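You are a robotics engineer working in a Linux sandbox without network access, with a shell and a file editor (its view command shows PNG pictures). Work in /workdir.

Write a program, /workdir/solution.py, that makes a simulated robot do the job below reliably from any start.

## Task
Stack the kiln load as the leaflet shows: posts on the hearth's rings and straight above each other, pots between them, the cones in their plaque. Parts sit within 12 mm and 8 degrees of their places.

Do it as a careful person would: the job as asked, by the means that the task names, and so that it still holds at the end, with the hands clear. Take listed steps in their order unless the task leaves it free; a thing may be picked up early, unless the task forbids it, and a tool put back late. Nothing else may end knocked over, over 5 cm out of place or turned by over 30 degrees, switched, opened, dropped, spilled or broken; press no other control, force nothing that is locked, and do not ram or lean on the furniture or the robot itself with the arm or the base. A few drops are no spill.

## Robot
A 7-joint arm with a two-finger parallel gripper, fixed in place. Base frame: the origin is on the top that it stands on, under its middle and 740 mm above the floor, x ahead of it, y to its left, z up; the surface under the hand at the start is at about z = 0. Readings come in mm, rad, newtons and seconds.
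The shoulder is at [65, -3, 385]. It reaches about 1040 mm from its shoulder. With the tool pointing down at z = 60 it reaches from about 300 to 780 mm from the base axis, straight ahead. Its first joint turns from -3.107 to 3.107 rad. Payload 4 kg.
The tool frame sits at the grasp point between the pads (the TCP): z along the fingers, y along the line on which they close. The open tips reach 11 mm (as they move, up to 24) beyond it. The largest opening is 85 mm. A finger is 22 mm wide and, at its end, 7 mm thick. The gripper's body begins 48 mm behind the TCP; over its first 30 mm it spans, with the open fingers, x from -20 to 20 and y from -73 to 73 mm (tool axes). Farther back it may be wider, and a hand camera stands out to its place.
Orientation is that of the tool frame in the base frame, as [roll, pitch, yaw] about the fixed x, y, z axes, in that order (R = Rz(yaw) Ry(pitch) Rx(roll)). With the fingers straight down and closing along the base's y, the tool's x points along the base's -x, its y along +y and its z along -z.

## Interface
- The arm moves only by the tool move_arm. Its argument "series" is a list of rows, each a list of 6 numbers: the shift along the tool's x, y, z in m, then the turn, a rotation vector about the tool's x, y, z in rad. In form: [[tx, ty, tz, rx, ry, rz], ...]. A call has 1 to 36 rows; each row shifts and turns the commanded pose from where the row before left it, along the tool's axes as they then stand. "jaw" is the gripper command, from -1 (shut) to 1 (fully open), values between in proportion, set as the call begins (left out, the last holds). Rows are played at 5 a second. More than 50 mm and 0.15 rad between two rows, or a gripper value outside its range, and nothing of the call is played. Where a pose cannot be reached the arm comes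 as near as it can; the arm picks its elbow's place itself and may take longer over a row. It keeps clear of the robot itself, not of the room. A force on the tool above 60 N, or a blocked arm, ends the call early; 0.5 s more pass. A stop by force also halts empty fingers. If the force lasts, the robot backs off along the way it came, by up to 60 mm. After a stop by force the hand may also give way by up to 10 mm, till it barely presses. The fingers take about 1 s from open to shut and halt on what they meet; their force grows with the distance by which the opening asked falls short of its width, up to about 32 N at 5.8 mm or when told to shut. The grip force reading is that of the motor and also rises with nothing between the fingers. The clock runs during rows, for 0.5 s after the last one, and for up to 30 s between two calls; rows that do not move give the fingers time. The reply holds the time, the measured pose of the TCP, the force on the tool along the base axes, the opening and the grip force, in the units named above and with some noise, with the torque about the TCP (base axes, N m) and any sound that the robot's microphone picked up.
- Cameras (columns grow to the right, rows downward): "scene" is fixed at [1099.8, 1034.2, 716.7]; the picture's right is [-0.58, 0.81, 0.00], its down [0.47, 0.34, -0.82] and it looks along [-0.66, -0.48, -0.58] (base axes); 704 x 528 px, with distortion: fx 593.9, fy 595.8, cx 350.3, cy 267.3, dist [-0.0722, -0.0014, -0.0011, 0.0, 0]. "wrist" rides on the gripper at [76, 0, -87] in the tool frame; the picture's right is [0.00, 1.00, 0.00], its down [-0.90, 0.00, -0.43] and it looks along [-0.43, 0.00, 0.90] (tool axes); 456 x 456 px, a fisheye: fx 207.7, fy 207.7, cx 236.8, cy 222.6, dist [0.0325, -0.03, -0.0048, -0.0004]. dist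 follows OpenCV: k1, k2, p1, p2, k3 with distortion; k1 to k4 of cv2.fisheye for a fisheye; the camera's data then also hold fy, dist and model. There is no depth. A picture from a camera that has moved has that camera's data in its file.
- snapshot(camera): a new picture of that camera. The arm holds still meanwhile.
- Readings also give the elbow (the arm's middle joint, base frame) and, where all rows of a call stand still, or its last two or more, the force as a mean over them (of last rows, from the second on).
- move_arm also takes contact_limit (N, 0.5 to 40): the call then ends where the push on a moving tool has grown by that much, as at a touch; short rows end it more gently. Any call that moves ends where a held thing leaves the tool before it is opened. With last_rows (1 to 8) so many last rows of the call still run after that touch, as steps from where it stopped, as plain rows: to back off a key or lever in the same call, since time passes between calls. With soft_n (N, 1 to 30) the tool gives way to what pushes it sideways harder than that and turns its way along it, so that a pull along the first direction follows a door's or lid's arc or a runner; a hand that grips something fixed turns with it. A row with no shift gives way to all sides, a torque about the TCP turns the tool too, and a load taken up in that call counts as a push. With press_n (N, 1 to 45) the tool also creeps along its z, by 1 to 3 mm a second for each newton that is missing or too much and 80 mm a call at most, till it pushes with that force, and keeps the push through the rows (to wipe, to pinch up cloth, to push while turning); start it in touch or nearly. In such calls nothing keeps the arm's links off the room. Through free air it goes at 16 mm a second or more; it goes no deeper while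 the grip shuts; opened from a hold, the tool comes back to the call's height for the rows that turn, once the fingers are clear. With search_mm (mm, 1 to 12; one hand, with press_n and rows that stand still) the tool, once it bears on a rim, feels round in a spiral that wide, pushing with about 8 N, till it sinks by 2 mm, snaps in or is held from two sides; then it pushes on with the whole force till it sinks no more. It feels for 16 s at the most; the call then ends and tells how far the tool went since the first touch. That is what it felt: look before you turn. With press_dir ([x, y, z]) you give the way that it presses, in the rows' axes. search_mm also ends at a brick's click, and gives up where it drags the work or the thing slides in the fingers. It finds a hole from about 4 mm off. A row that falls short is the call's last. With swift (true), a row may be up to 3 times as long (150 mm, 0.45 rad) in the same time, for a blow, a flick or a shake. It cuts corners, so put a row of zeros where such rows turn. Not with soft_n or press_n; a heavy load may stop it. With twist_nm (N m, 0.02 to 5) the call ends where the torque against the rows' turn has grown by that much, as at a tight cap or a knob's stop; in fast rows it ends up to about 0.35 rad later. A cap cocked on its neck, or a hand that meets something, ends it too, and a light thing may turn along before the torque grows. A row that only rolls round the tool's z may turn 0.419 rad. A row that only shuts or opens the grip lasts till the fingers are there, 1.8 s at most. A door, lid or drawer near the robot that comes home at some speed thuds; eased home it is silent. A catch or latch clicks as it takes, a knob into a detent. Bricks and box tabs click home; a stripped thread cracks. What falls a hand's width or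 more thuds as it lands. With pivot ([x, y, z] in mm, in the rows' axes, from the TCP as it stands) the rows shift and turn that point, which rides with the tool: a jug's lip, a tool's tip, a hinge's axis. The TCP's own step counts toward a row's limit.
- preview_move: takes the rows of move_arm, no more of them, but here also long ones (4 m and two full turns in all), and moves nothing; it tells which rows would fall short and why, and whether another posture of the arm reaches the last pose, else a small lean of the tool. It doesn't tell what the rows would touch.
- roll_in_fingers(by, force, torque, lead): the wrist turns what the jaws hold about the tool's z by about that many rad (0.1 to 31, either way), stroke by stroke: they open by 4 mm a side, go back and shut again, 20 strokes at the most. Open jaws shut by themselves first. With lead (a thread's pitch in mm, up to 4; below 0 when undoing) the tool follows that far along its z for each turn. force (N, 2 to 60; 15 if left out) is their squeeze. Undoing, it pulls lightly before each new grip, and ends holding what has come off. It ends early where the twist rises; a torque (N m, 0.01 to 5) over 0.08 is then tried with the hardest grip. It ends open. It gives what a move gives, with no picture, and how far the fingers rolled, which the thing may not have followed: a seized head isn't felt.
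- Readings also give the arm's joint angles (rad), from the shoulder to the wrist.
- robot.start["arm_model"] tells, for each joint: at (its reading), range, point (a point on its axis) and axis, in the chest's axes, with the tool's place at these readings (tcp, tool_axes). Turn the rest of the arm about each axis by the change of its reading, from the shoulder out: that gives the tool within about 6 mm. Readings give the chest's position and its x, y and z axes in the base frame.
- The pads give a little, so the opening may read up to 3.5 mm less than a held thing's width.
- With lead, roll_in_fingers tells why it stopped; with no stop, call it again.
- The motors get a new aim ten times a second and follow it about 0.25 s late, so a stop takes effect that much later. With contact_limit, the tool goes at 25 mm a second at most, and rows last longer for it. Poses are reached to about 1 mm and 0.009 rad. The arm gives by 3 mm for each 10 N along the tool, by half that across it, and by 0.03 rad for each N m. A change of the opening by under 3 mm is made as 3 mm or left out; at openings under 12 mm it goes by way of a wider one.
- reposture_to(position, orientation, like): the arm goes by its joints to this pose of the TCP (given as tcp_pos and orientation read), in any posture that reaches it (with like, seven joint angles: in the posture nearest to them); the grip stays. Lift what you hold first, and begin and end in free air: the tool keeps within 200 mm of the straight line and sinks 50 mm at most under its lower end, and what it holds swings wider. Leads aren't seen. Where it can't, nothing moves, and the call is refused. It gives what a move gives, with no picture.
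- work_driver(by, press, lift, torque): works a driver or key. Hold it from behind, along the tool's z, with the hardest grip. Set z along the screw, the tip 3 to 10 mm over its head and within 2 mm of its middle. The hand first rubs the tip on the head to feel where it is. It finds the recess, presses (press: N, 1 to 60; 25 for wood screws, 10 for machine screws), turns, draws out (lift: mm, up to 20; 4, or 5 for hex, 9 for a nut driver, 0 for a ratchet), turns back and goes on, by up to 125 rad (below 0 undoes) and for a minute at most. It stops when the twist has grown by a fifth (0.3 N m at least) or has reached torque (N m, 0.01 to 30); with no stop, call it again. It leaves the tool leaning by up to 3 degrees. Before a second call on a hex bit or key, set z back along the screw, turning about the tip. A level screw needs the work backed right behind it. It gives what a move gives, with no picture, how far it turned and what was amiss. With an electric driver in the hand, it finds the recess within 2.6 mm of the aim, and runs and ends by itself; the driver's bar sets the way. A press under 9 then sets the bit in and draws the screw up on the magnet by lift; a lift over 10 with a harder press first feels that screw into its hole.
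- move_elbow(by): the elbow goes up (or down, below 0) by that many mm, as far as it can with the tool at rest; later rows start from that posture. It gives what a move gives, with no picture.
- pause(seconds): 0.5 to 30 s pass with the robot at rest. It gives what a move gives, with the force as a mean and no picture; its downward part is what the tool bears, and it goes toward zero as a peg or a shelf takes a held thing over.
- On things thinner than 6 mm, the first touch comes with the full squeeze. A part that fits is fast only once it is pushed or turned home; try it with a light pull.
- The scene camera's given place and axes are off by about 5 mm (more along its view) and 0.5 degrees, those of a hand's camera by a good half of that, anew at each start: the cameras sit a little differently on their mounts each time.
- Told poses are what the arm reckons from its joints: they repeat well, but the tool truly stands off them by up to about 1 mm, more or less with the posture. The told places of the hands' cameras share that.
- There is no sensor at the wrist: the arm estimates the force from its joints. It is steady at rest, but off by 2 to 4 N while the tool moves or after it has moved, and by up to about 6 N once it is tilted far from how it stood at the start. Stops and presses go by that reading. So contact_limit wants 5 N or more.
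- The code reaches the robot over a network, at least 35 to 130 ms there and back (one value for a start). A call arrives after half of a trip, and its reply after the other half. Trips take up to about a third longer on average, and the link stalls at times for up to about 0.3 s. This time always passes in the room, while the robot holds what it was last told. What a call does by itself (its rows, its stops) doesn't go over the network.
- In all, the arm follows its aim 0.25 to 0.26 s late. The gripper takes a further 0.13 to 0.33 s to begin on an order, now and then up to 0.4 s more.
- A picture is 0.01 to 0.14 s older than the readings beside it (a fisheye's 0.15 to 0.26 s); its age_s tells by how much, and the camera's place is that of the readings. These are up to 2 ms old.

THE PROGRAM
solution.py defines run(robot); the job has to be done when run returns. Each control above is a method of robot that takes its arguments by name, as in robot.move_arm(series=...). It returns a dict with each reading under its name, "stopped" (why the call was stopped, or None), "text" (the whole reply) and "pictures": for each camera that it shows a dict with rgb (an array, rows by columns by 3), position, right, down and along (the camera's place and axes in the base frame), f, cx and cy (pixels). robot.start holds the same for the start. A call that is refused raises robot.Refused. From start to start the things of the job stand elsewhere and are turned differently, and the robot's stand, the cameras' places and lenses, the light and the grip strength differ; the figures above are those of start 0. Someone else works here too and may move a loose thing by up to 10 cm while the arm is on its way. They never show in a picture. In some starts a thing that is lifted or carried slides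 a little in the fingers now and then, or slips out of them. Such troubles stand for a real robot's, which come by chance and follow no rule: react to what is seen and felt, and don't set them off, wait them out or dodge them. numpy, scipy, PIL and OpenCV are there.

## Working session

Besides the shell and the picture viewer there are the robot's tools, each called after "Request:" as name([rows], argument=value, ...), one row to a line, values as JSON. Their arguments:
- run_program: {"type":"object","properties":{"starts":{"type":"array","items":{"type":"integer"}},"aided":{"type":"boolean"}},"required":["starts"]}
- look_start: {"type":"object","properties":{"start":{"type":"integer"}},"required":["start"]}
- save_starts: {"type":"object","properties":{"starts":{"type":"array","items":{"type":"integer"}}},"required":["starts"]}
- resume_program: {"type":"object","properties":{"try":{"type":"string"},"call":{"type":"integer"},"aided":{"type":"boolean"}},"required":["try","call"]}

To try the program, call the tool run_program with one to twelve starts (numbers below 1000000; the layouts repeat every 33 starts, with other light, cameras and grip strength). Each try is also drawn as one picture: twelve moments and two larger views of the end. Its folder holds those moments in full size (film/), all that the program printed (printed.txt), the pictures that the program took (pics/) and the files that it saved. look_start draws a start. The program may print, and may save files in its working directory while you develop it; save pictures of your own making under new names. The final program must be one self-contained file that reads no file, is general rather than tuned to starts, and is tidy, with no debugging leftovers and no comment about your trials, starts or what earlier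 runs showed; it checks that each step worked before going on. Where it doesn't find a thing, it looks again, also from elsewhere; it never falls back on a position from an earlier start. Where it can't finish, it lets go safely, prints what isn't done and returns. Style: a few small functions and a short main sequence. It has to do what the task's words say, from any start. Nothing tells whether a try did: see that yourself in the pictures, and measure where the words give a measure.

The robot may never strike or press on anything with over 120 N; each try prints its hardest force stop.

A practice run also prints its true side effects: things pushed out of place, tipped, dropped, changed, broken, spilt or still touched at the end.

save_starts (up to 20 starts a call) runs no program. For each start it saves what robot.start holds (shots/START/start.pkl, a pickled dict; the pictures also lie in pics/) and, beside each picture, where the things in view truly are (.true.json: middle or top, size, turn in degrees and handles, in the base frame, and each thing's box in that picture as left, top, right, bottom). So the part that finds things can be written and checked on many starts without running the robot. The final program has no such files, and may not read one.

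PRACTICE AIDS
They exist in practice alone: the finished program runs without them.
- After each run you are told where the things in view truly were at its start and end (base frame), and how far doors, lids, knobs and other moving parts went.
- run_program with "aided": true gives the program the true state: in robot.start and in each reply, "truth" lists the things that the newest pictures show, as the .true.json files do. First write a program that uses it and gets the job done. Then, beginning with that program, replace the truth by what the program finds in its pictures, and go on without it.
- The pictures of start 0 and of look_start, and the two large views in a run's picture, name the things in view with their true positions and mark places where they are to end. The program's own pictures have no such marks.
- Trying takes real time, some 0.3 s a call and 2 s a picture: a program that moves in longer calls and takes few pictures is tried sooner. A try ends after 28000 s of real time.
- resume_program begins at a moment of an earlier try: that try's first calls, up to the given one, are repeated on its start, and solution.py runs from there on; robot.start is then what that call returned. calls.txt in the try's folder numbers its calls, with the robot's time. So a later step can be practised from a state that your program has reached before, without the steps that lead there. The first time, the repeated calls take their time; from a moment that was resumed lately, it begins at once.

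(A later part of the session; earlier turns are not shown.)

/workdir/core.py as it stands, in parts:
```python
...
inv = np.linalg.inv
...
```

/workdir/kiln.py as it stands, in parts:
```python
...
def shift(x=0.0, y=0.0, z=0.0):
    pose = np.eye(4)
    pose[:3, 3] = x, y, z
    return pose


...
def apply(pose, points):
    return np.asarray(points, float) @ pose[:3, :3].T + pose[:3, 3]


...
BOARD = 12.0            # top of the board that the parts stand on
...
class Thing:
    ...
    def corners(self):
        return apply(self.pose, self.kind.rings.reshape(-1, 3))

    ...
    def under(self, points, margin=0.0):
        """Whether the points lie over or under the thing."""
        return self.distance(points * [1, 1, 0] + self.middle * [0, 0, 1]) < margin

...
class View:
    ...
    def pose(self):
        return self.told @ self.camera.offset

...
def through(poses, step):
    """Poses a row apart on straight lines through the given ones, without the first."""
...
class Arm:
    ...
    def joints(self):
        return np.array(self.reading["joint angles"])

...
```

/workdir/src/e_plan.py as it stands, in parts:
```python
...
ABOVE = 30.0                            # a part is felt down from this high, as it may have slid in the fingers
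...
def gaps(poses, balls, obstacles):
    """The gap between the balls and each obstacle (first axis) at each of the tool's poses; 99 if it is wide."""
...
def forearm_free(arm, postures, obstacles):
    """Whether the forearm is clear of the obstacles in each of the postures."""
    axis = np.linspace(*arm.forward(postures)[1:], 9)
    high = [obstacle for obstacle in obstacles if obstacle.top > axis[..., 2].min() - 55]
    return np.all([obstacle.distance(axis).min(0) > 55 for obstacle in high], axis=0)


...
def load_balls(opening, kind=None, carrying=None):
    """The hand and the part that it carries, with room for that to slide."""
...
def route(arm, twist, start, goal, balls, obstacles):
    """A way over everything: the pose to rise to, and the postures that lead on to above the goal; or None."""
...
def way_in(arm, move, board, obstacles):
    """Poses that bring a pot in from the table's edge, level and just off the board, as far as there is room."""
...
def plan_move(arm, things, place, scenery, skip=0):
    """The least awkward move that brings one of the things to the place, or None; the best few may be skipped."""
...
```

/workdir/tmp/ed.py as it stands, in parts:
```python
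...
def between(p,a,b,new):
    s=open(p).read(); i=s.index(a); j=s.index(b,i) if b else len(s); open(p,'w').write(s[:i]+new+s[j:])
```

```bash
cd /workdir && sed -n 420,830p solution.py
```

```text
        blobs = cv2.GaussianBlur(likeness, (0, 0), min(size, 5)) - cv2.GaussianBlur(likeness, (0, 0), 2.2 * size)
        rims = [rim_scores(edges, apply(turn("z", yaw), kind.rim)[:, :2] / cell) for yaw in yaws]
        scores = scores + np.array([cv2.dilate(rim + blobs, np.ones((3, 3))) for rim in rims]) * shown
        weights = weights + shown
    best, poses = cv2.GaussianBlur((scores / weights).max(0), (0, 0), 1), []
    for _ in range(count):
        row, column = np.unravel_index(best.argmax(), best.shape)
        poses.append(shift(*grid[row, column], level) @ turn("z", yaws[scores[:, row, column].argmax()]))
        cv2.circle(best, (int(column), int(row)), int(max(kind.radius / 2, 20) / cell), -1, -1)
    return poses


def rim_scores(edges, polygon):
    """At each cell, how well the edge directions round it follow the polygon."""
    half = int(np.abs(polygon).max()) + 2
    template = np.zeros((2 * half + 1, 2 * half + 1, 2), np.float32)
    for a, b in zip(polygon, np.roll(polygon, 1, 0)):
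        angle = 2 * np.radians(bearing(b - a) + 90)
        cv2.line(template, *(np.round([a, b]).astype(int) + half).tolist(), (np.cos(angle), np.sin(angle)))
    template /= max(norm(template, axis=2).sum(), 30)
    return sum(cv2.filter2D(edges[..., i], -1, template[..., i], borderType=cv2.BORDER_CONSTANT) for i in (0, 1))


def freedom(kind, rise=0.0, tilt=0.0):
    """How far a standing thing may shift and turn in a fit."""
    return np.array([20, 20, rise, tilt, tilt, 0.4 if kind.repeat or tilt else 0])


def quality(thing, views):
    edges, colour, shown = match(thing, views)
    return edges * min(1.0, colour / 0.4) * min(1.0, shown / 0.5)


def best_fit(kind, poses, views, free, frame=None):
    things = [Thing(kind, pose) for pose in poses]
    for thing in things:
        adjust([thing], views, free, frame, reaches=(5, 5, 4, 3, 2, 1.5))
    return max(things, key=lambda thing: quality(thing, views))


def resting(kind, pose, floor):
    """The pose let down till the part bears on the floor, or on what that stands on."""
    points = apply(pose, np.linspace(kind.rings * [0, 0, 1], kind.rings, 5).reshape(-1, 3))
    return shift(z=(np.where(floor.under(points, -3), floor.top, floor.pose[2, 3]) - points[:, 2]).max()) @ pose


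def tipped(kind, middle, yaw, tilt, floor):
    return resting(kind, shift(*middle) @ turn("z", yaw) @ turn("x", tilt) @ shift(z=-kind.height / 2), floor)


def standing(kind, pose, views, floor):
    """The best fit of a part near the pose: upright, or leaning or upside down if that suits the views better."""
    poses = [resting(kind, pose @ turn("z", yaw), floor) for yaw in range(0, 120 if kind in CONES else 1, 30)]
    for _ in range(2):
        poses = [resting(kind, best_fit(kind, poses, views, freedom(kind)).pose, floor)]
    thing = Thing(kind, poses[0])
    if not kind.leans or not 0.15 < quality(thing, views) < 0.85:
        return thing
    poses = [tipped(kind, thing.middle, yaw, kind.leans, floor) for yaw in range(0, 360, 30)]
    poses += [thing.pose @ kind.flip] * bool(kind.mouth)
    other = best_fit(kind, poses, views, freedom(kind, rise=3, tilt=0.2))
    lead = quality(other, views) - quality(thing, views)
    return other if lean(other.pose) > 12 and lead > (0.2 if other.inverted else 0.06) else thing


def lying(kind, pose, views, floor):
    """The best fit of a part that lies about along the pose's y."""
    poses = [tipped(kind, pose[:3, 3], bearing(pose[:3, 0]) + yaw, kind.lies, floor) for yaw in (0, -15, 15, 180)]
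    return best_fit(kind, poses, views, freedom(kind, rise=2, tilt=0.2))


def find_parts(kind, count, views, floors, known):
    """Up to count parts of a kind on or beside the floors, other than the things already known."""
    def is_new(thing, others):
        return all(other.distance(thing.middle) > 3 for other in others)

    def best(least):
        chosen = []
        for thing in sorted(merit, key=merit.get, reverse=True):
            chosen += [thing] * bool(merit[thing] > least and is_new(thing, known + chosen))
        return chosen[:count]

    merit, least = {}, 0.42 if kind in CONES else 0.52
    parts = [thing for thing in known if thing.kind in PARTS]
    for (shape, fit), floor in product([(kind, standing)] + [(kind.fallen(), lying)] * bool(kind.lies), floors):
        if len(best(least + 0.2)) == count:
            break
        masked = [view.below(floor.top + 0.7 * shape.height, parts) for view in views]
        margin, spare = (110, 12) if floor.top < BOARD + 1 else (kind.radius + 10, 2)
        area = floor.corners.min(0)[:2] - margin, floor.corners.max(0)[:2] + margin
        for pose in likely_places(shape, masked, area, floor.top, count + spare):
            guess = Thing(shape, pose)
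            if is_new(guess, known) and match(guess, masked)[1] > 0.15 and len(best(least + 0.2)) < count:
                thing = fit(kind, pose, masked, floor)
                merit[thing] = quality(thing, masked) - 0.1 * thing.fallen
    return best(least)


def find_hearth(views):
    """The hearth, turned so that its board lies round it as the views show; or None."""
    places = likely_places(HEARTH, views, [(-300, -900), (1000, 900)], BOARD, 3)
    hearth = best_fit(HEARTH, [pose @ turn("z", yaw) for pose in places for yaw in (0, 60)], views, freedom(HEARTH))
    poses = [hearth.pose @ turn("z", yaw) for yaw in range(0, 360, 60)]
    boards = [ware_board(pose)[0] for pose in poses]
    for board in boards:
        adjust([board], views, freedom(HEARTH))
    edges = [match(board, views)[0] for board in boards]
    return Thing(HEARTH, poses[np.argmax(edges)]) if min(max(edges), match(hearth, views)[0]) > 0.35 else None


def find_leaflet(views, hearth):
    """The white sheet that leans behind the board, by its being bluer than the table round it."""
    rim = np.array([*product(range(-200, 201, 20), [0], [0]), *product((-210, 210), [0], range(10, 290, 14))])
    inward = np.array([(-np.sign(x), 0, 0) if z else (0, 0, 1) for x, _, z in rim]) * 10
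    stands = np.array([hearth.pose @ turn("z", yaw) @ turn("x", 30) for yaw in range(-36, 37, 4)])
    offsets = np.array([(x, y, -BOARD) for x in range(-450, 451, 15) for y in range(-330, -100, 10)])
    offsets = offsets @ hearth.pose[:3, :3].T
    borders = [np.array([apply(stand, rim + side * inward) for stand in stands])[:, None] + offsets[:, None]
               for side in (1, -1)]
    scores = 0
    for view in views:
        inner, outer = (view.project(border.reshape(-1, len(rim), 3)) for border in borders)
        steps = (sample(view.image, inner) - sample(view.image, outer)) @ [0.5, -0.25, 0.5]
        scores = scores + (np.clip(steps, -0.25, 0.25) * view.shows(inner) * view.shows(outer)).sum(1)
    best = zip(*np.divmod(np.argsort(-scores)[:8], len(offsets)))
    return best_fit(LEAFLET, [shift(*offsets[j]) @ stands[i] for i, j in best], views, np.array([20, 20, 0, 0, 0, 0.2]))



# ---------------------------------------------------------------- the arm

class Trouble(Exception):
    """A step did not work out."""


def through(poses, step):
    """Poses a row apart on straight lines through the given ones, without the first."""
    found = []
    for a, b in zip(poses, poses[1:]):
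        way, about = b[:3, 3] - a[:3, 3], rotvec(b @ inv(a))
        count = int(max(norm(way), norm(about) / 0.003) / step) + 1
        found += [shift(*part * way) @ turned(a, spin(part * about)) for part in np.arange(1, count + 1) / count]
    return found


class Arm:
    """Moves the arm, and relates its joint angles to the tool's pose."""

    def __init__(self, robot):
        self.robot, self.reading, model = robot, robot.start, robot.start["arm_model"]
        points = np.add([*model["point"], model["tcp"]], robot.start["chest position"])
        self.shoulder, self.lengths = np.r_[points[0, :2], points[1, 2]], norm(np.diff(points[1::2], axis=0), axis=1)
        self.limits = np.array(model["range"])
        self.limits[0, 1] = 1.83        # beyond this the upper arm meets the pole on its stand
        self.pose, self.shut = self.measured, False

    @property
    def measured(self):
        orientation = Rotation.from_euler("xyz", self.reading["orientation"])
        return shift(*self.reading["tcp_pos"]) @ spin(orientation.as_rotvec())

    @property
    def joints(self):
        return np.array(self.reading["joint angles"])

    @property
    def width(self):
        return self.reading["gripper_width"]

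    @property
    def holding(self):
        return self.shut and self.width > 4

    def slack(self, joints):
        return np.minimum(joints - self.limits[:, 0], self.limits[:, 1] - joints).min(-1)

    def forward(self, joints):
        """The tool's poses, the elbow's and the wrist's places for rows of joint angles."""
        upper = Rotation.from_euler("ZYZ", joints[:, :3] * [1, 1, -1])
        fore = upper * Rotation.from_rotvec(joints[:, 3:4] * [0, 1, 0])
        hand = fore * Rotation.from_euler("ZYZ", joints[:, 4:] * [-1, 1, -1] + [0, 0, np.pi])
        links = [link.apply([0, 0, length]) for link, length in zip((upper, fore, hand), self.lengths)]
        elbow, wrist, tool = self.shoulder + np.cumsum(links, axis=0)
        poses = np.tile(np.eye(4), (len(joints), 1, 1))
        poses[:, :3, :3], poses[:, :3, 3] = hand.as_matrix(), tool
        return poses, elbow, wrist

    def postures(self, poses, twist=0.0):
        """Joint angles for tool poses: the elbow up but away from the pole, the fifth joint near twist."""
        a, b, c = self.lengths
        x, y, z = (wrist := poses[:, :3, 3] - c * poses[:, :3, 2] - self.shoulder).T
        elbow = np.arccos(np.clip((x * x + y * y + z * z - a * a - b * b) / (2 * a * b), -1, 1))
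        pitch = np.arctan2(np.hypot(x, y), z) - np.arctan2(b * np.sin(elbow), a + b * np.cos(elbow))
        swivel = Rotation.from_rotvec(unit(wrist) * 1.6 * np.maximum(np.arctan2(y, x) - 1.66, 0)[:, None])
        arm = np.c_[np.arctan2(y, x), pitch, 0 * x]
        upper = swivel * Rotation.from_euler("ZYZ", arm)
        arm = np.where(swivel.magnitude()[:, None] > 0, upper.as_euler("ZYZ") * [1, 1, -1], arm)
        fore = upper * Rotation.from_rotvec(elbow[:, None] * [0, 1, 0])
        fifth, sixth, seventh = (fore.inv() * Rotation.from_matrix(poses[:, :3, :3])).as_euler("ZYZ").T
        flip = np.cos(fifth + twist) < 0
        fifth, seventh = (np.angle(np.exp(1j * (np.pi * flip - angle))) for angle in (fifth, seventh - np.pi))
        return np.c_[arm, elbow, fifth, np.where(flip, -sixth, sixth), seventh]

    def play(self, poses, opening=None, **options):
        """Runs through the poses and comes to rest; tells why it was stopped, if it was."""
        steps = [inv(a) @ b for a, b in zip([self.pose] + poses, poses)]
        rows = [np.r_[step[:3, 3] / 1000, rotvec(step)].tolist() for step in steps] + [[0.0] * 6] * (1 + bool(poses))
        if opening is not None:
            options["jaw"], self.shut = min(opening / 42.5 - 1, 1.0), opening == 0
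        for first in range(0, len(rows), 36):
            self.reading = self.robot.move_arm(series=rows[first:first + 36], **options)
            if self.reading["stopped"]:
                self.pose = self.measured
                return self.reading["stopped"]
        self.pose = ([self.pose] + poses)[-1]

    def confirm(self, stopped):
        """Raises Trouble unless the arm got there. Near full stretch it needs a moment to settle."""
        if not stopped and apart(self.pose, self.measured) > 3:
            stopped = self.play([self.pose] * 3)
        if stopped or apart(self.pose, self.measured) > 8:
            self.pose = self.measured
            raise Trouble(stopped or "the arm fell short")

    def go(self, *goals, step=40.0, **options):
        """Goes straight through the goals."""
        self.confirm(self.play(through([self.pose, *goals], step), **options))

    def feel_down(self, goal):
        """Goes slowly to the goal; tells whether it met something on the way."""
        return bool(self.play(through([self.pose, goal], 1.5), contact_limit=6))

    def swing(self, posture):
        """Goes straight by the joints to the posture, in short stretches."""
        count = int(np.abs(posture - self.joints)[:6].max() / 0.7) + 1
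        for joints in np.linspace(self.joints, posture, count + 1)[1:]:
            pose = self.forward(joints[None])[0][0]
            angles = Rotation.from_matrix(pose[:3, :3]).as_euler("xyz")
            try:
                self.reading = self.robot.reposture_to(position=pose[:3, 3].tolist(), orientation=angles.tolist(),
                                                       like=joints.tolist())
                self.pose = pose
                self.confirm(self.reading["stopped"])
            except self.robot.Refused:
                self.go(*self.forward(np.linspace(self.joints, joints, 9)[1:])[0])

    def get_ready(self):
        """Rises, turns the elbow away from the wall, draws in clear of the pole, and takes the usual posture."""
        with suppress(Trouble):
            self.go(shift(z=max(280 - self.pose[2, 3], 0)) @ self.pose)
        if self.joints[0] < 0.5:
            self.swing(np.r_[0.6, self.joints[1:]])
        ready = turn("z", min(bearing(self.pose[:3, 3]), 60)) @ shift(480, 0, 390) @ aim(0)
        self.go(shift(*(ready - self.pose)[:3, 3]) @ self.pose)
        self.swing(self.postures(ready[None])[0])


# ---------------------------------------------------------------- planning

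CARRY_LEVEL = BOARD + VASE.height       # nothing that stands loose on the board is higher
ABOVE = 30.0                            # a part is felt down from this high, as it may have slid in the fingers
DROOPING = shift(x=65) @ turn("y", -35) @ shift(x=-87.5)        # a shelf that has slid out to the finger tips
# Grips: the part's width, the height on it, and how far the finger tips go beyond that.
GRIPS = {TALL: [(26, 46, 16)], SHORT: [(26, 28, 14)], CUP: [(48, 34, 14)], DISH: [(49, 22, 13)],
         VASE: [(44, 22, 12), (25, 56, 8)], PLAQUE: [(34, 11, 7)], **dict.fromkeys(CONES, [(17.5, 15, 5.3)])}


@dataclass
class Hold:
    """The tool's pose in a part's frame as the fingers close and once it hangs in them, and the fingers' widths."""
    closing: np.ndarray
    carrying: np.ndarray
    width: float
    opening: float
    release: float
    cost: float = 0.0


def sloped(degrees):
    """A shelf resting on its far side with the gripped side raised, which keeps the knuckles off the board."""
    return shift(x=-70) @ turn("y", -degrees) @ shift(x=70)


def holds(thing):
    """The ways to grip a part. A shelf is pinched by its rim; on posts less deeply, if the pots leave no room."""
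    kind, found = thing.kind, []
    if kind is SHELF:
        for roll in (90, -90):
            level = shift(85.5, 0, 4) @ aim(180, 90, roll)
            on_block = [Hold(shift(81, 0, 6) @ aim(180, tilt, roll), level, 8, 70 - tilt / 2, 42) for tilt in (62, 55)]
            on_posts = [Hold(sloped(3) @ shift(less) @ level, shift(less) @ level, 8, 36, 42, 200 * less)
                        for less in (0, 5, 10, 15)]
            found += on_block if thing.top < 100 else on_posts
    else:
        tilts = (45, 60, 75) + ((90, 115, 135, -65, -90, -115) if thing.fallen else (0, 15, -15, 30, -30))
        tilts, nearer_base = ((120, 135, 150, 180, -135, -150), 8) if thing.inverted else (tilts, 0)
        for (width, height, beyond), tilt, heading in product(GRIPS[kind], tilts, (0, 180) if kind in CONES else (0,)):
            overlap = min(beyond, 6) if abs(tilt) > 40 else beyond
            pinch = shift(0, 2.9 * (kind in CONES), height - nearer_base)
            tool = pinch @ aim(heading, tilt) @ shift(z=overlap - tip_reach(width))
            found.append(Hold(tool, tool, width, width + 16, width + 12))
    return found


def way_out(grasp):
    """The open hand draws back from a part, then rises to where its camera sees it well."""
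    near = grasp @ shift(z=-40)
    return [near, shift(z=45) @ near]


def gaps(poses, balls, obstacles):
    """The gap between the balls and each obstacle (first axis) at each of the tool's poses; 99 if it is wide."""
    points = (poses[..., :3, :3] @ balls[:, :3].T + poses[..., :3, 3:]).swapaxes(-1, -2)
    low, high = (pick(points.reshape(-1, 3) + sign * 65, axis=0) for pick, sign in ((np.min, -1), (np.max, 1)))
    found = np.full((len(obstacles), *poses.shape[:-2]), 99.0)
    for i, obstacle in enumerate(obstacles):
        if (obstacle.corners.max(0) > low).all() and (obstacle.corners.min(0) < high).all():
            found[i] = (obstacle.distance(points) - balls[:, 3]).min(-1)
    return found


def forearm_free(arm, postures, obstacles):
    """Whether the forearm is clear of the obstacles in each of the postures."""
    axis = np.linspace(*arm.forward(postures)[1:], 9)
    high = [obstacle for obstacle in obstacles if obstacle.top > axis[..., 2].min() - 55]
    return np.all([obstacle.distance(axis).min(0) > 55 for obstacle in high], axis=0)


def grasp_costs(arm, grasps, opening, obstacles, slide=np.eye(4)):
    """How awkward each grasp is, for the joints and for what stands round it; infinite if it won't do."""
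    lifts = np.array([shift(z=rise) @ slide for rise in (3, 25, 50)])
    ways = np.array([[grasp, grasp @ shift(z=-20), *way_out(grasp), *(lifts @ grasp)] for grasp in grasps])
    postures = arm.postures(ways.reshape(-1, 4, 4))
    slack = (arm.slack(postures) * forearm_free(arm, postures, obstacles)).reshape(len(grasps), -1).min(1)
    costs, usable = np.full(len(grasps), np.inf), slack > 0.1
    if usable.any():
        room = gaps(ways[usable], hand_balls(opening), obstacles).min(-1)
        costs[usable] = np.where(room.min(0) > 0.5, (np.maximum(14 - room, 0) ** 2).sum(0), np.inf)
    return costs + 150 * np.maximum(0.6 - slack, 0) + 25 * (1 + grasps[:, 2, 2])


def load_balls(opening, kind=None, carrying=None):
    """The hand and the part that it carries, with room for that to slide."""
    corners = kind.rings[:, ::max(1, kind.rings.shape[1] // 16)].reshape(-1, 3) if kind else []
    if kind is SHELF:
        corners = np.r_[corners, apply(DROOPING, corners)]
    corners = apply(inv(carrying), corners) if kind else []
    return np.array([*hand_balls(opening), *((*corner, 0 if kind is SHELF else 10) for corner in corners)])


def steeper(pose, tilt):
    """The pose with the fingers no more than tilt from straight down."""
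    excess = max(0, 180 - lean(pose) - tilt)
    return turned(pose, spin(unit(np.cross(pose[:3, 2], (0, 0, -1))) * np.radians(excess)))


def clear_over(arm, stops, twists, balls, obstacles):
    """Raises three tool poses till the joints' straight ways between them are free. Gives their postures, or None."""
    shares = np.maximum(1 - np.abs(np.linspace(0, 2, 25)[:, None] - [0, 1, 2]), 0)
    ceiling = max(420, stops[:, 2, 3].max())
    while stops[:, 2, 3].max() <= ceiling:
        postures = arm.postures(stops, twists)
        poses, free = arm.forward(shares @ postures)[0], forearm_free(arm, shares @ postures, obstacles)
        lowest = (poses[:, 2, :3] @ balls[:, :3].T - balls[:, 3]).min(1) + poses[:, 2, 3]
        tight = (lowest < CARRY_LEVEL + 12) | (gaps(poses, balls, obstacles).min(0) < 20) | ~free
        if not tight.any():
            return postures if arm.slack(postures).min() > 0.08 else None
        stops[:, 2, 3] += 12 * shares[tight].max(0)
    return None


def route(arm, twist, start, goal, balls, obstacles):
    """A way over everything: the pose to rise to, and the postures that lead on to above the goal; or None."""
    first, usual = arm.postures(start[None], twist)[0], arm.postures(goal[None])[0]
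    lasts = [last for last in (usual, arm.postures(goal[None], usual[4] + np.pi)[0]) if abs(last[4]) < 2.3]
    for last, tilt in product(sorted(lasts, key=lambda last: norm(last - first)), (90, 45, 0)):
        middle = steeper(arm.forward((first + last)[None] / 2)[0][0], tilt)
        middle[:3, 3] = (start + goal)[:3, 3] / 2
        stops = np.array([start, middle, goal])
        postures = clear_over(arm, stops, np.linspace(first[4], last[4], 3), balls, obstacles)
        if postures is not None:
            return stops[0], postures
    return None


def draw_out(thing):
    """The shift that brings a part out from under the robot's stand, if it reaches under it."""
    plate, slide = ROBOT_STAND[0], np.zeros(3)
    while plate.under(thing.corners + slide, 10).any():
        slide[:2] += 5 * unit((thing.middle - plate.middle)[:2])
    return shift(*slide)


def lift_off(thing, grasp):
    return [shift(z=rise) @ draw_out(thing) @ grasp for rise in (3, 60 if thing.kind is SHELF else 25)]


@dataclass
class Move:
    """A part, how it is held, the tool's poses for taking it and letting it go, and the pose that it then has."""
    thing: Thing
    hold: Hold
    grasp: np.ndarray
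    release: np.ndarray
    goal: np.ndarray


def rehearse(arm, move, scenery):
    """Whether there are ways to the part, and with it to its place."""
    thing, hold, others = move.thing, move.hold, [each for each in scenery if each is not move.thing]
    open_hand = load_balls(max(arm.width, hold.opening))
```

```bash
cd /workdir && sed -n 830,1241p solution.py
```

```text
    open_hand = load_balls(max(arm.width, hold.opening))
    fetch = route(arm, arm.joints[4], arm.pose, way_out(move.grasp)[-1], open_hand, scenery)
    return fetch and route(arm, fetch[1][-1, 4], lift_off(thing, move.grasp)[-1], shift(z=ABOVE) @ move.release,
                           load_balls(hold.width, thing.kind, hold.carrying), others)


def way_in(arm, move, board, obstacles):
    """Poses that bring a lifted pot in from the table's edge before it is raised, as far as there is room for that."""
    thing, start = move.thing, shift(z=18) @ lift_off(move.thing, move.grasp)[-1]
    excess, balls = apply(inv(board.pose), thing.middle)[1] - 75, load_balls(arm.width, thing.kind, move.hold.carrying)
    if excess < 20 or not thing.kind.mouth:
        return []
    for share, aside in product((1, 0.7, 0.45), (0, 0.7, -0.7, 1.5, -1.5)):
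        step = board.pose[:3, :3] @ (aside, -1, 0) * share * excess
        goal = shift(*step) @ start
        poses = np.array(through([start, goal, shift(z=150) @ goal], 10))
        postures = arm.postures(poses, arm.joints[4])
        slack = arm.slack(postures) * forearm_free(arm, postures, obstacles)
        if (board.under(thing.middle + step, -5) and slack.min() > 0.1 and gaps(poses, balls, obstacles).min() > 10
                and route(arm, arm.joints[4], goal, shift(z=ABOVE) @ move.release, balls, obstacles)):
            return [start, goal]
    return []


def plan_move(arm, things, place, scenery, skip=0):
    """The least awkward move that brings one of the things to the place, or None; the best few may be skipped."""
    kind, options = place.kind, []
    step, slope = (3, sloped(4)) if kind is SHELF else (kind.repeat or 15, np.eye(4))
    turns = np.array([turn("z", yaw) for yaw in np.arange(0, 360, step)])
    sides = np.r_[turns, kind.flip @ turns] if kind in (TALL, SHORT) else turns
    for thing, hold in ((thing, hold) for thing in things for hold in holds(thing)):
        others = [each for each in scenery if each is not thing]
        grasps, releases = thing.pose @ sides @ hold.closing, place.pose @ turns @ slope @ hold.carrying
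        first, last = arm.postures(grasps)[:, 6:], arm.postures(releases)[:, 6]
        costs = hold.cost + 2 * (np.abs(first - arm.joints[6]) + np.abs(last - first))
        costs += grasp_costs(arm, grasps, hold.opening, others, draw_out(thing))[:, None]
        if np.isfinite(costs).any():
            costs += grasp_costs(arm, releases, hold.release, others)
        options += [(costs[i, j], Move(thing, hold, grasps[i], releases[j], place.pose @ turns[j]))
                    for i, j in np.argwhere(costs < np.inf)]
    options.sort(key=lambda option: option[0])
    ranks = np.unique(np.geomspace(1, len(options), 40).astype(int)) - 1 if options else []
    return next((options[rank][1] for rank in np.roll(ranks, -skip) if rehearse(arm, options[rank][1], scenery)), None)


# ---------------------------------------------------------------- keeping track

OVERHEAD = (0, -20, 90, 0)      # the hand's x, y, heading and tilt, from the hearth
LOOKOUTS = [[(-230, 0, 100, 0), (-60, 150, 10, 0), OVERHEAD, (210, 10, 45, 15)],
            [(-300, 100, 60, 0), (-150, -40, 150, 0), (60, 120, 45, 15), (260, -80, 0, 15)]]
CLEAR_FIT = 0.7                 # a fit that is good enough to show that a part has shifted
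CAMERA_FREEDOM = np.array([3, 3, 3, 0.006, 0.006, 0.006])


def fills(thing, place):
    """Whether the thing sits well at the place."""
    offset, repeat = inv(place.pose) @ thing.pose, thing.kind.repeat
    twist = np.radians((bearing(offset[:3, 0]) + repeat / 2) % repeat - repeat / 2) if repeat else 0
    return thing.kind is place.kind and thing.upright and max(norm(offset[:3, 3]), abs(twist) * thing.kind.radius) < 6


def refit(thing, views, trust=0.0):
    """Brings a thing's pose up to date if the fit is better than trust. False if the views show it to be gone."""
    kind, views = thing.kind, [view for view in views if unit(view.pose[:3, 3] - thing.middle)[2] > 0.35]
    if match(thing, views)[2] < 0.5:
        return True
    free = freedom(kind) if thing.upright else freedom(kind, rise=2, tilt=0.1)
    guesses = [thing.pose @ turn("z", yaw) for yaw in ((0, -20, 20) if kind in CONES else (0,))]
    seen = best_fit(kind, guesses, views, free)
    edges = match(seen, views)[0]
    if edges < 0.8:
        guesses = [step @ pose for step in ring_of_shifts(9) for pose in guesses]
        other = best_fit(kind, guesses + [seen.pose @ kind.flip] * bool(kind.mouth), views, free)
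        seen = other if quality(other, views) > max(edges + 0.15, 0.6) else seen
    least = 0.3 if kind in CONES else 0.45
    if quality(seen, views) > max(least, trust):
        thing.pose = seen.pose
    return quality(seen, views) > least


class Bench:
    """The robot at its work, with what it knows of the things round it."""

    def __init__(self, robot):
        self.robot, self.arm, self.camera = robot, Arm(robot), Camera()
        self.fixtures, self.things, self.load = [TABLE, *ROBOT_STAND], [], []
        self.hearth = self.board = self.blocks = None

    def scenery(self, without=None):
        return self.fixtures + [thing for thing in self.things if thing is not without]

    def undone(self):
        return [place for place in self.load if not any(fills(thing, place) for thing in self.things)]

    def loose(self):
        return [thing for thing in self.things if not any(fills(thing, place) for place in self.load)]

    def look(self):
        picture = self.robot.snapshot(camera="wrist")["pictures"]["wrist"]
        return View(picture, self.camera, self.arm.measured, self.arm.width)

    def look_at_scene(self):
        return View(self.robot.snapshot(camera="scene")["pictures"]["scene"], Camera())

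    def travel(self, goal, opening=0, carried=None):
        """Goes over everything to above the goal, with the carried thing or with room to open the fingers."""
        arm = self.arm
        balls = (load_balls(arm.width, carried.kind, inv(carried.pose) @ arm.pose) if carried
                 else load_balls(max(arm.width, opening)))
        way = route(arm, arm.joints[4], arm.pose, goal, balls, self.scenery(carried))
        if way is None:
            raise Trouble("no free way")
        raised, (first, *postures) = way
        if apart(raised, arm.pose) > 1:
            arm.go(raised)
        for posture in [first] * int(np.abs(first - arm.joints).max() > 0.4) + postures:
            arm.swing(posture)

    def survey(self, lookouts):
        views = []
        for x, y, heading, tilt in lookouts:
            with suppress(Trouble):
                self.travel(self.hearth.pose @ shift(x, y, 260) @ aim(heading, tilt), opening=85)
                self.arm.go(self.arm.pose, opening=85)
                views.append(self.look())
        return views

    def locate_hearth(self, scene, view):
        """By the scene camera's picture; else by a new one, or by the wrist camera from one side to the other."""
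        hearth = find_hearth([scene]) or find_hearth([self.look_at_scene()])
        views = [view]
        for heading in () if hearth else (75, 45, 15):
            self.travel(turn("z", heading) @ shift(500, 0, 380) @ aim(0))
            self.arm.go(self.arm.pose)
            views.append(self.look())
        self.hearth = hearth or find_hearth(views)
        if self.hearth is None:
            raise Trouble("the hearth was not found")

    def calibrate(self, views):
        """Fits the hearth to the wrist camera's views, and with it how that camera sits. False if they disagree."""
        guesses = [shift(x, y) @ self.hearth.pose for x, y in product(range(-45, 46, 15), repeat=2)]
        self.camera.offset = np.eye(4)
        self.hearth = best_fit(HEARTH, guesses, views, freedom(HEARTH))
        adjust([self.hearth], views, freedom(HEARTH), camera_freedom=CAMERA_FREEDOM, reaches=(6, 5, 4, 3, 2, 2))
        return match(self.hearth, views)[0] > 0.62

    def get_bearings(self):
        """Finds the hearth and the leaflet, learns how the wrist camera sits, and finds the parts."""
        scene = View(self.robot.start["pictures"]["scene"], Camera())
        views = [View(self.robot.start["pictures"]["wrist"], self.camera, self.arm.measured, self.arm.width)]
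        self.arm.get_ready()
        self.locate_hearth(scene, views[0])
        room_for_leaflet = fixture(box(800, 250, 265), self.hearth.pose @ shift(0, -350, -BOARD))
        self.fixtures += [room_for_leaflet, back_wall(self.hearth.pose)]
        for lookouts in LOOKOUTS:
            views += self.survey(lookouts)
            if self.calibrate(views):
                break
        else:
            raise Trouble("the hearth was not made out clearly")
        self.furnish(views, scene)
        self.take_stock(views)
        adjust([self.hearth, *(thing for thing in self.things if thing.upright)], views, freedom(HEARTH),
               camera_freedom=CAMERA_FREEDOM, reaches=(3, 2, 2, 1.5, 1.5))
        self.furnish(views, scene)
        self.account_for_all(views)

    def furnish(self, views, scene):
        """Sets out what goes with the hearth, and takes the light's colour from the board."""
        self.board, *self.blocks = ware_board(self.hearth.pose)
        leaflet, wall = find_leaflet(views + [scene], self.hearth), back_wall(self.hearth.pose)
        self.fixtures = [TABLE, *ROBOT_STAND, self.hearth, self.board, *self.blocks, leaflet, wall]
        self.load = kiln_load(self.hearth.pose)
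        points = apply(self.board.pose, list(product(range(-420, 421, 20), range(-150, 151, 20), [BOARD])))
        tints = [sample(view.tints, view.project(points))[view.shows(view.project(points))] for view in views]
        self.camera.cast = np.median(np.vstack(tints), axis=0) - BOARD_TINT

    def showing(self, thing, views):
        """The views in which nothing stands before the thing or lies on it."""
        top = apply(thing.pose, np.outer((0.8, 1), (0, 0, thing.kind.height)))
        return [view for view in views if not any(other.distance(np.linspace(top, view.pose[:3, 3], 60)).min() < 3
                                                  for other in self.scenery(thing))]

    def top_of(self, base):
        """The base, or the highest shelf over it."""
        shelves = [thing for thing in self.things if thing.kind is SHELF and base.under(thing.middle)]
        return max([base, *shelves], key=lambda thing: thing.top)

    def floors(self, kind):
        """What a loose part of the kind may be on. Posts and sockets count as a small floor for the part due there."""
        raised = self.blocks if kind is SHELF else [self.top_of(base) for base in (self.hearth, *self.blocks)]
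        due = [place for place in self.undone()[:1] if place.kind is kind and kind in (SHELF, *CONES)]
        return [self.board, *raised, *(fixture(box(50, 50, 0.1), place.pose) for place in due)]

    def take_stock(self, views):
        """Checks the parts that are built in, and finds the others anew."""
        loose = self.loose()
        self.things = [thing for thing in self.things
                       if thing not in loose and refit(thing, self.showing(thing, views), CLEAR_FIT)]
        for kind in PARTS:
            missing = kind.count - sum(thing.kind is kind for thing in self.things)
            for thing in find_parts(kind, missing, views, self.floors(kind), self.scenery()) if missing else []:
                self.things.append(thing)

    def account_for_all(self, views=None):
        """Takes stock, and again from elsewhere if a part is missing."""
        views = views or self.survey(LOOKOUTS[0])
        self.take_stock(views)
        if len(self.things) < len(self.load):
            with suppress(Trouble):
                self.arm.get_ready()
            self.take_stock(views + self.survey(LOOKOUTS[1]))

    def check(self, view):
        """Makes sure that the parts nearby which the view shows are still where they were."""
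        for thing in self.things:
            if norm(thing.middle - view.pose[:3, 3]) < 300 and self.showing(thing, [view]):
                edges, _, shown = match(thing, [view])
                if shown > 0.8 and edges < 0.25 and not refit(thing, [view], CLEAR_FIT):
                    raise Trouble(f"a {thing.kind.name} has moved")


# ---------------------------------------------------------------- choosing what to do

def free_spots(bench, thing):
    """A few spots on the board with room for the thing, near it and within easy reach."""
    points = apply(bench.board.pose, list(product(range(-400, 401, 40), range(-120, 121, 40), [BOARD + 20])))
    room = np.min([other.distance(points) for other in bench.scenery() if other.top > BOARD + 1], axis=0)
    room -= thing.kind.radius
    costs = norm(points - thing.middle, axis=1) + 2 * np.maximum(norm(points, axis=1) - 650, 0)
    costs += 1000 * (room < 20) - 4 * np.minimum(room, 60)
    spots = []
    for _ in range(5):
        best = points[np.argmin(costs)]
        spots.append(np.r_[best[:2], BOARD])
        costs[norm(points - best, axis=1) < 110] = np.inf
    return spots


def places_aside(bench, thing):
    """Free places for a part: upright on the board or on a block; for a fallen one also stages on its way there."""
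    kind, spots = thing.kind, free_spots(bench, thing)
    on_blocks = [block.pose @ turn("z", yaw) @ shift(0, 15, bench.top_of(block).top - BOARD)
                 for block, yaw in product(bench.blocks, range(0, 360, 90))
                 if all(other.kind is SHELF or not block.under(other.middle) for other in bench.things)]
    stages = [(yaw, kind.lies) for yaw in (90, 20, 160) if thing.inverted]
    stages += [(-90, lean(thing.pose))] * int(thing.fallen)
    laid = [tipped(kind, spot, bearing(spot) + yaw, tilt, bench.board) for yaw, tilt in stages for spot in spots]
    return [Thing(kind, pose) for pose in [shift(*spot) for spot in spots] + on_blocks + laid]


def choose_move(bench, skip):
    """The leaflet's next step if it can be done; else a part is stood up or put aside to make way for it."""
    place, loose = bench.undone()[0], bench.loose()
    if place.kind in CONES:
        sockets = apply(next(thing for thing in bench.things if thing.kind is PLAQUE).pose, SOCKETS)[:, :2]
        place.pose[:2, 3] = min(sockets, key=lambda socket: norm(socket - place.pose[:2, 3]))
    strays = [thing for thing in loose if bench.hearth.under(thing.middle)]
    wanted = strays or [thing for thing in loose if thing.kind is place.kind]
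    if place.kind is SHELF:
        wanted = sorted(wanted, key=lambda shelf: norm(shelf.middle))[-1:]
    ready = [thing for thing in wanted if thing.kind is place.kind and not thing.fallen]
    move = plan_move(bench.arm, ready, place, bench.scenery(), skip)
    neighbours = [other for thing in wanted for other in (bench.things if strays else loose)
                  if other.distance(thing.corners).min() < 50 and other.top > thing.corners[:, 2].min() + 5]
    aside = (plan_move(bench.arm, [thing], spot, bench.scenery(), skip) for thing in dict.fromkeys(wanted + neighbours)
             if thing.kind is not SHELF for spot in places_aside(bench, thing))
    move = move or next(filter(None, aside), None)
    if move is None:
        raise Trouble(f"no {place.kind.name} was found that can be brought to its place")
    return move


# ---------------------------------------------------------------- the job

def take_aim(bench, move, poses):
    """Looks at the part from the poses and shifts the grasp to suit. False if the hand has no room there."""
    thing, expected, views = move.thing, move.thing.pose, []
    for pose in poses:
        bench.arm.go(pose, step=20, opening=move.hold.opening)
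        views.append(bench.look())
    if not refit(thing, views):
        raise Trouble(f"the {thing.kind.name} is not where it was")
    bench.check(views[-1])
    move.grasp = thing.pose @ inv(expected) @ move.grasp
    ways = np.array([move.grasp, *way_out(move.grasp)])
    return gaps(ways, hand_balls(move.hold.opening), bench.scenery(thing)).min() > 0


def square_up(arm, move):
    """A cone caught askew keeps the fingers wider apart. It is gripped anew, turned the way that narrows them."""
    yaw = 5
    for _ in range(4):
        width = arm.width
        if not 0.3 < width - move.hold.width < 4:
            return
        arm.go(opening=move.hold.opening)
        move.grasp = move.thing.pose @ turn("z", yaw) @ inv(move.thing.pose) @ move.grasp
        arm.go(move.grasp)
        arm.play([], opening=0)
        yaw = yaw if arm.width < width else -yaw


def pick_up(bench, move):
    """Closes in on the part, grips it and lifts it off. False if the move has to be planned anew."""
    arm, thing, hold, hover = bench.arm, move.thing, move.hold, way_out(move.grasp)[-1]
    bench.travel(hover, opening=hold.opening)
    beside = [] if thing.upright else [shift(z=18) @ hover @ shift(y=side) for side in (-35, 35)]
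    if not take_aim(bench, move, [pose for pose in beside if arm.slack(arm.postures(pose[None])) > 0.1] or [hover]):
        return False
    arm.go(way_out(move.grasp)[-1])
    if not take_aim(bench, move, way_out(move.grasp)[:1]):
        return False
    arm.go(way_out(move.grasp)[0], move.grasp, step=5, contact_limit=10)
    arm.play([], opening=0)
    if thing.kind in CONES:
        square_up(arm, move)
    if thing.kind is not SHELF and abs(arm.width - hold.width) > 4:
        arm.go(opening=hold.opening)
        raise Trouble(f"the fingers missed the {thing.kind.name}")
    arm.go(*lift_off(thing, move.grasp), *way_in(arm, move, bench.board, bench.scenery(thing)), step=15)
    thing.pose = arm.pose @ inv(hold.carrying)
    return True


def lower(arm, kind, release):
    """Lowers the held part till it stands. A cone is tried here and there till it goes deeper than its socket's rim."""
    arm.go(shift(z=ABOVE) @ release)
    goals, rim = [release], 6.5
    if kind in CONES and release[2, 3] > CARRY_LEVEL:
        goals += [step @ release for step in (*ring_of_shifts(1.3), np.eye(4), *ring_of_shifts(2.6))]
    for goal in goals:
        if goal is not release:
            arm.go(shift(z=9) @ arm.pose, shift(z=arm.pose[2, 3] + 9 - goal[2, 3]) @ goal)
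        touched = arm.feel_down(shift(z=-6 if kind is SHELF else -12) @ goal)
        height = (arm.measured - release)[2, 3]
        rim = max(rim, height)
        if kind is SHELF and arm.holding and height < 6:
            return arm.go(release)
        if touched and arm.holding and (len(goals) == 1 or height < rim - 3.5):
            return None
    raise Trouble(f"the {kind.name} did not come to stand")


def check_grip(arm, move):
    if abs(arm.width - move.hold.width) > 4:
        raise Trouble(f"the {move.thing.kind.name} is not held as it should be")


def set_down(bench, move):
    """Carries the part to its place, lets go once it stands there, and looks at it."""
    arm, thing = bench.arm, move.thing
    check_grip(arm, move)
    bench.travel(shift(z=ABOVE) @ move.release, carried=thing)
    check_grip(arm, move)
    lower(arm, thing.kind, move.release)
    arm.go(opening=move.hold.release)
    thing.pose = move.goal
    near, hover = way_out(arm.pose)
    arm.go(near, near, hover, step=20)
    for view in bench.survey([OVERHEAD]) if thing.kind is SHELF else [bench.look()]:
        if not refit(thing, [view], CLEAR_FIT * (thing.kind in CONES)):
            raise Trouble(f"the {thing.kind.name} is not where it was put")
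        bench.check(view)


def let_go(bench, move):
    """Puts back what the fingers still hold, and backs off."""
    arm = bench.arm
    if arm.holding:
        move.thing.pose = arm.pose @ inv(move.hold.carrying)
        with suppress(Trouble):
            bench.travel(lift_off(move.thing, move.grasp)[-1], carried=move.thing)
    if arm.holding:
        arm.feel_down(shift(z=-arm.pose[2, 3]) @ arm.pose)
        arm.play([], opening=move.hold.opening)
    arm.play(through([arm.pose, *way_out(arm.pose)], 20))


def build(bench):
    """Does move after move; after trouble it takes stock, and gives up if that keeps happening."""
    troubles = 0
    for _ in range(2 * len(bench.load)):
        move = None
        try:
            move = choose_move(bench, skip=5 * max(troubles - 1, 0))
            if pick_up(bench, move):
                set_down(bench, move)
                troubles = 0
            if not bench.undone():
                bench.take_stock(bench.survey(LOOKOUTS[0][1::-1]))
        except Trouble as trouble:
            troubles += 1
            print(f"Looking again: {trouble}.")
            if move:
                let_go(bench, move)
            bench.account_for_all()
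        if troubles > 4 or not bench.undone():
            return


def run(robot):
    bench = Bench(robot)
    try:
        bench.get_bearings()
        build(bench)
    except Trouble as trouble:
        print(f"Not begun: {trouble}.")
    else:
        missing = ", ".join(place.kind.name for place in bench.undone())
        print(f"Not in place: {missing}." if missing else "The kiln load is stacked.")
```

```bash
cd /workdir && cat tmp/mock2.py; echo ------; cat tmp/wi.py; echo ------; ls runs/042_start2104; head -30 runs/042_start2104/printed.txt; sed -n 158,182p src/e_plan.py
```

```text
import sys,warnings; warnings.filterwarnings('ignore')
from dev import *
import kiln
LAY=pickle.load(open('tmp/layouts.pkl','rb'))
class Mock:
    def __init__(s,n): s.start=lib.load(n)
def world(n):
    d=LAY[n]; H=Thing(HEARTH,d['H']); things=[Thing(PARTS[i],p) for i,p in d['things'] if not(PARTS[i] is ORANGE and apply(inv(H.pose),p[:3,3])[1]<0)]
    if not any(t.kind is ORANGE for t in things): things.append(Thing(ORANGE,H.pose@shift(-275,140,0)))
    fx=[TABLE,*ROBOT_STAND,H,*ware_board(H.pose),Thing(LEAFLET,d['L']),back_wall(H.pose)]
    return H,things,fx
def goto(a,goal,balls,obs):
    r=route(a,a.joints[4],a.pose,goal,balls,obs); a.reading={**a.reading,'joint angles':a.postures(goal[None],r[1][-1,4])[0]}; a.pose=goal
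    return a.forward(r[1])[0][:,2,3].round(),np.abs(np.diff(r[1],axis=0)).max(1).sum().round(1)
def line_to(a,goal): a.reading={**a.reading,'joint angles':a.postures(goal[None],a.joints[4])[0]}; a.pose=goal
def sim(n,verbose=False):
    H,things,fx=world(n); a=Arm(Mock(n)); done=[]; t0=time.time(); notes=[]
    rk=[]; kiln.say=lambda *x: rk.append(x[1]) if x[0]=='route' else 0
    cnt=[0]; old=kiln.rehearse
    def reh(*x): cnt[0]+=1; return old(*x)
    kiln.rehearse=reh
    goto(a,H.pose@shift(210,10,260)@aim(45,15),load_balls(85),fx+things)
    for place in kiln_load(H.pose):
        cnt[0]=0; rk.clear(); t1=time.time()
        sp=[t for t in things if t.kind is place.kind and t not in done]
        if place.kind is SHELF: sp=[max(sp,key=lambda t:norm(t.pose[:2,3]))]
        m=plan_move(a,sp,place,fx+things)
        if m is None:
            notes.append(f'FAIL {place.kind.name}'); t=next(t for t in things if t.kind is place.kind and t not in done); t.pose=place.pose; done.append(t); continue
        others=[t for t in fx+things if t is not m.thing]; near,hover=way_out(m.grasp); rel=m.release
        r1=goto(a,hover,load_balls(max(a.width,m.hold.opening)),fx+things); line_to(a,m.grasp); q1=a.joints; a.reading['gripper_width']=m.hold.width; t2=time.time(); wi=way_in(a,m,ware_board(H.pose)[0],others); line_to(a,(lift_off(m.thing,m.grasp)+wi)[-1])
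        hp=apply(inv(H.pose),m.thing.middle)
        if place.kind.mouth and hp[1]>145: notes.append(f"{place.kind.name} {hp[:2].round()} L{lean(m.thing.pose):.0f} -> {apply(inv(H.pose),(Q:=Thing(place.kind,a.pose@inv(m.grasp)@m.thing.pose)).middle)[:2].round()} L{lean(Q.pose):.0f}"+(f" T{180-lean(m.grasp):.0f}/{180-lean(a.pose):.0f} g{gaps(np.array(through([m.grasp]+wi[:2],3)),hand_balls(m.hold.width),others).min():.0f}" if wi and lean(m.thing.pose)>6 else ""))
        r2=goto(a,shift(z=ABOVE)@rel,load_balls(m.hold.width,place.kind,m.hold.carrying),others); line_to(a,rel); q2=a.joints; line_to(a,way_out(rel)[-1])
        a.reading['gripper_width']=m.hold.release
        g1=gaps(np.array([m.grasp,near]),hand_balls(m.hold.opening),others).min(); g2=gaps(np.array([rel,way_out(rel)[0]]),hand_balls(m.hold.release),others).min()
        line=f"{place.kind.name} at {m.thing.pose[:2,3].round()} tilt {180-lean(m.grasp):.0f}/{180-lean(rel):.0f} az {(bearing(m.grasp[:3,2])+180-bearing(H.pose[:3,0]))%360:.0f}/{(bearing(rel[:3,2])+180-bearing(H.pose[:3,0]))%360:.0f} gap {g1:.0f}/{g2:.0f} tries {cnt[0]} r{rk[-2:]} {r2[0] if place.kind is SHELF else ''}"
        if verbose: print(line,f'w {m.hold.width} {r1} {r2}',q1,q2,f'{time.time()-t1:.1f}s',flush=True)
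        elif 0: notes.append(line)
        m.thing.pose=m.goal; done.append(m.thing)
    kiln.rehearse=old
    print(n,f'{time.time()-t0:.0f}s','; '.join(notes),flush=True)
if __name__=='__main__':
    for n in sys.argv[1:]: sim(int(n),len(sys.argv)==2)
------
import sys; sys.argv=sys.argv
sys.path.insert(0,'tmp')
import mock2
from mock2 import *
old=mock2.way_in
def dbg(arm,move,board,obstacles):
    thing=move.thing; excess=apply(inv(board.pose), move.thing.middle)[1] - 75
    r=old(arm,move,board,obstacles)
    if thing.kind is DISH and excess>20 and not r:
        pot = Thing(thing.kind, turned(thing.pose, spin(np.cross(thing.pose[:3, 2], (0, 0, not thing.fallen)))))
        start = shift(z=BOARD + 15 - pot.corners[:, 2].min()) @ pot.pose @ inv(thing.pose) @ move.grasp
        balls = load_balls(arm.width, thing.kind, move.hold.carrying)
        print('dish',apply(inv(board.pose),thing.middle).round(),round(lean(thing.pose)),round(lean(pot.pose)),'tilt',round(180-lean(move.grasp)),round(180-lean(start)),[(o.kind.name[:3],apply(inv(board.pose),o.middle)[:2].round().tolist()) for o in obstacles if o.kind in CONES+[PLAQUE]])
        for share, aside in product((1, 0.45), (0, 1.5, -1.5)):
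            step = board.pose[:3, :3] @ (aside, -1, 0) * share * excess; goal = shift(*step) @ start
            poses = np.array(through([start, goal, shift(z=150) @ goal], 10)); postures = arm.postures(poses, arm.joints[4])
            g=gaps(poses,balls,obstacles).min(1)
            print('   ',share,aside,round(arm.slack(postures).min(),2),[(obstacles[i].kind.name[:4],round(g[i],1)) for i in np.argsort(g)[:2]])
        raise SystemExit
    return r
mock2.way_in=dbg
for n in (32,25,11):
    try: sim(n)
    except SystemExit: pass
------
calls.txt
film
film.png
pics
printed.txt
solution.py
clock: 453.2
tcp_pos: [203.2, 589.4, 85.7]
orientation: [-2.883, -0.143, 1.827]
ft_force: [1.3, 1.7, 0.7]
moment: [-0.2, 0.32, -0.04]
gripper_width: 9.6
grip_force: 1.2
joint angles: [1.175, 1.082, -0.017, 1.182, -0.34, 0.951, 0.873]
elbow: [208.1, 341.0, 583.1]
joints allow a turn about the tool's z of: [4.363, -2.967]
chest position: [0.1, 0.1, 384.8]
chest axes: [[1.0, 0.0, 0.0], [0.0, 1.0, 0.0], [0.0, 0.0, 1.0]]
heard: crash
stopped in row 11: the held thing left the tool; the commanded pose is now the measured one
[([230.0, 294.0, 26.0], 0), ([11609.0, 8607.0, -60732.0], 55), ([450.0, 452.0, 130.0], 0)]
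[([230.0, 294.0, 26.0], 0), ([11609.0, 8607.0, -60732.0], 55), ([450.0, 452.0, 130.0], 0)]
[([230.0, 294.0, 26.0], 0), ([11609.0, 8607.0, -60732.0], 55), ([450.0, 452.0, 130.0], 0)]
[([230.0, 294.0, 26.0], 0), ([11609.0, 8607.0, -60732.0], 55), ([450.0, 452.0, 130.0], 0)]
[([230.0, 294.0, 26.0], 0), ([11609.0, 8607.0, -60732.0], 55), ([450.0, 452.0, 130.0], 0)]
[([230.0, 294.0, 26.0], 0), ([11609.0, 8607.0, -60732.0], 55), ([450.0, 452.0, 130.0], 0)]
    return fetch and route(arm, fetch[1][-1, 4], lift_off(thing, move.grasp)[-1], shift(z=ABOVE) @ move.release,
                           load_balls(hold.width, thing.kind, hold.carrying), others)


def way_in(arm, move, board, obstacles):
    """Poses that bring a pot in from the table's edge, level and just off the board, as far as there is room."""
    thing, excess = move.thing, apply(inv(board.pose), move.thing.middle)[1] - 75
    if excess < 20 or not thing.kind.mouth:
        return []
    pot = Thing(thing.kind, turned(thing.pose, spin(np.cross(thing.pose[:3, 2], (0, 0, not thing.fallen)))))
    start = shift(z=BOARD + 15 - pot.corners[:, 2].min()) @ pot.pose @ inv(thing.pose) @ move.grasp
    balls = load_balls(arm.width, thing.kind, move.hold.carrying)
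    for share, aside in product((1, 0.7, 0.45), (0, 0.7, -0.7, 1.5, -1.5)):
        step = board.pose[:3, :3] @ (aside, -1, 0) * share * excess
        goal = shift(*step) @ start
        poses = np.array(through([start, goal, shift(z=150) @ goal], 10))
        postures = arm.postures(poses, arm.joints[4])
        slack = arm.slack(postures) * forearm_free(arm, postures, obstacles)
        if (board.under(pot.middle + step, -5) and slack.min() > 0.1 and gaps(poses, balls, obstacles).min() > 4
                and route(arm, arm.joints[4], goal, shift(z=ABOVE) @ move.release, balls, obstacles)):
            return [shift(z=3) @ move.grasp, start, goal]
    return []


def plan_move(arm, things, place, scenery, skip=0):
```

```bash
cd /workdir && cat > tmp/e15.py <<'EOF'
from ed import *
between('src/e_plan.py','def way_in(','def plan_move(','''def way_in(arm, move, board, obstacles):
    """Poses that bring a pot in from the table's edge before it is raised, as low and as far as there is room."""
    thing, excess = move.thing, apply(inv(board.pose), move.thing.middle)[1] - 75
    if excess < 20 or not thing.kind.mouth:
        return []
    balls = load_balls(arm.width, thing.kind, move.hold.carrying)
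    for rise, share, aside in product((12, 25, 40), (1, 0.7, 0.45, 0.3), (0, 0.7, -0.7, 1.5, -1.5)):
        start = shift(z=BOARD + rise - thing.corners[:, 2].min()) @ move.grasp
        step = board.pose[:3, :3] @ (aside, -1, 0) * share * excess
        goal = shift(*step) @ start
        poses = np.array(through([start, goal, shift(z=150) @ goal], 10))
        postures = arm.postures(poses, arm.joints[4])
        slack = arm.slack(postures) * forearm_free(arm, postures, obstacles)
        room = gaps(poses, balls, [each for each in obstacles if each is not board]).min()
        if (board.under(thing.middle + step, -20) and slack.min() > 0.1 and room > 8
                and route(arm, arm.joints[4], goal, shift(z=ABOVE) @ move.release, balls, obstacles)):
            return [shift(z=3) @ move.grasp, start, goal]
    return []


''')
EOF
cat ed.py; cat tmp/rec_edge.py; cat build.sh
```

```text
def edit(p,*pairs):
    s=open(p).read()
    for a,b in pairs:
        assert s.count(a)==1,(p,a,s.count(a)); s=s.replace(a,b)
    open(p,'w').write(s)
def between(p,a,b,new):
    s=open(p).read(); i=s.index(a); j=s.index(b,i) if b else len(s); open(p,'w').write(s[:i]+new+s[j:])


MODE = 'in'
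_way_in = way_in
def way_in(*a): return _way_in(*a) if MODE == 'in' else []
def build(bench):
    arm = bench.arm
    for thing in [t for t in bench.things if t.kind.mouth and apply(inv(bench.hearth.pose), t.middle)[1] > 165]:
        try:
            was = apply(inv(bench.hearth.pose), thing.middle)
            move = plan_move(arm, [thing], Thing(thing.kind, bench.hearth.pose @ shift(0, 0, 36)), bench.scenery())
            if move and pick_up(bench, move):
                arm.go(shift(z=move.grasp[2, 3] + 105 - arm.pose[2, 3]) @ arm.pose)
                at = apply(inv(bench.hearth.pose), (arm.pose @ inv(move.hold.carrying))[:3, 3])
                arm.go(opening=move.hold.opening); arm.go(shift(z=60) @ arm.pose); arm.play([arm.pose] * 10)
                bench.things.remove(thing)
                ts = bench.robot.snapshot(camera='scene').get('truth', [])
                word = 'vase' if thing.kind is VASE else 'dish' if thing.kind is DISH else 'cup'
                ps = [(apply(inv(bench.hearth.pose), t['centre']), t['tilt']) for t in ts if word in t['name']]
                p, tilt = min(ps, key=lambda p: norm(p[0][:2] - at[:2]))
                say('EDGE', word, was[:2].round(), at[:2].round(), '->', p.round(), tilt, 'cones', [t['tilt'] for t in ts if 'witness' in t['name']], 'n', len(ps))
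        except Trouble as e:
            say('EDGE trouble', e); let_go(bench, move)
    bench.load = []
#!/bin/bash
# kiln.py: for offline work; solution.py: with the recorder, or without the DEV lines if "final" is given
cat src/[a-z]_*.py src/devsay.py > kiln.py
if [ "$1" = final ]; then cat src/[a-z]_*.py | grep -v '# DEV$' > solution.py; else cat src/[a-z]_*.py src/rec.py > solution.py; fi
```

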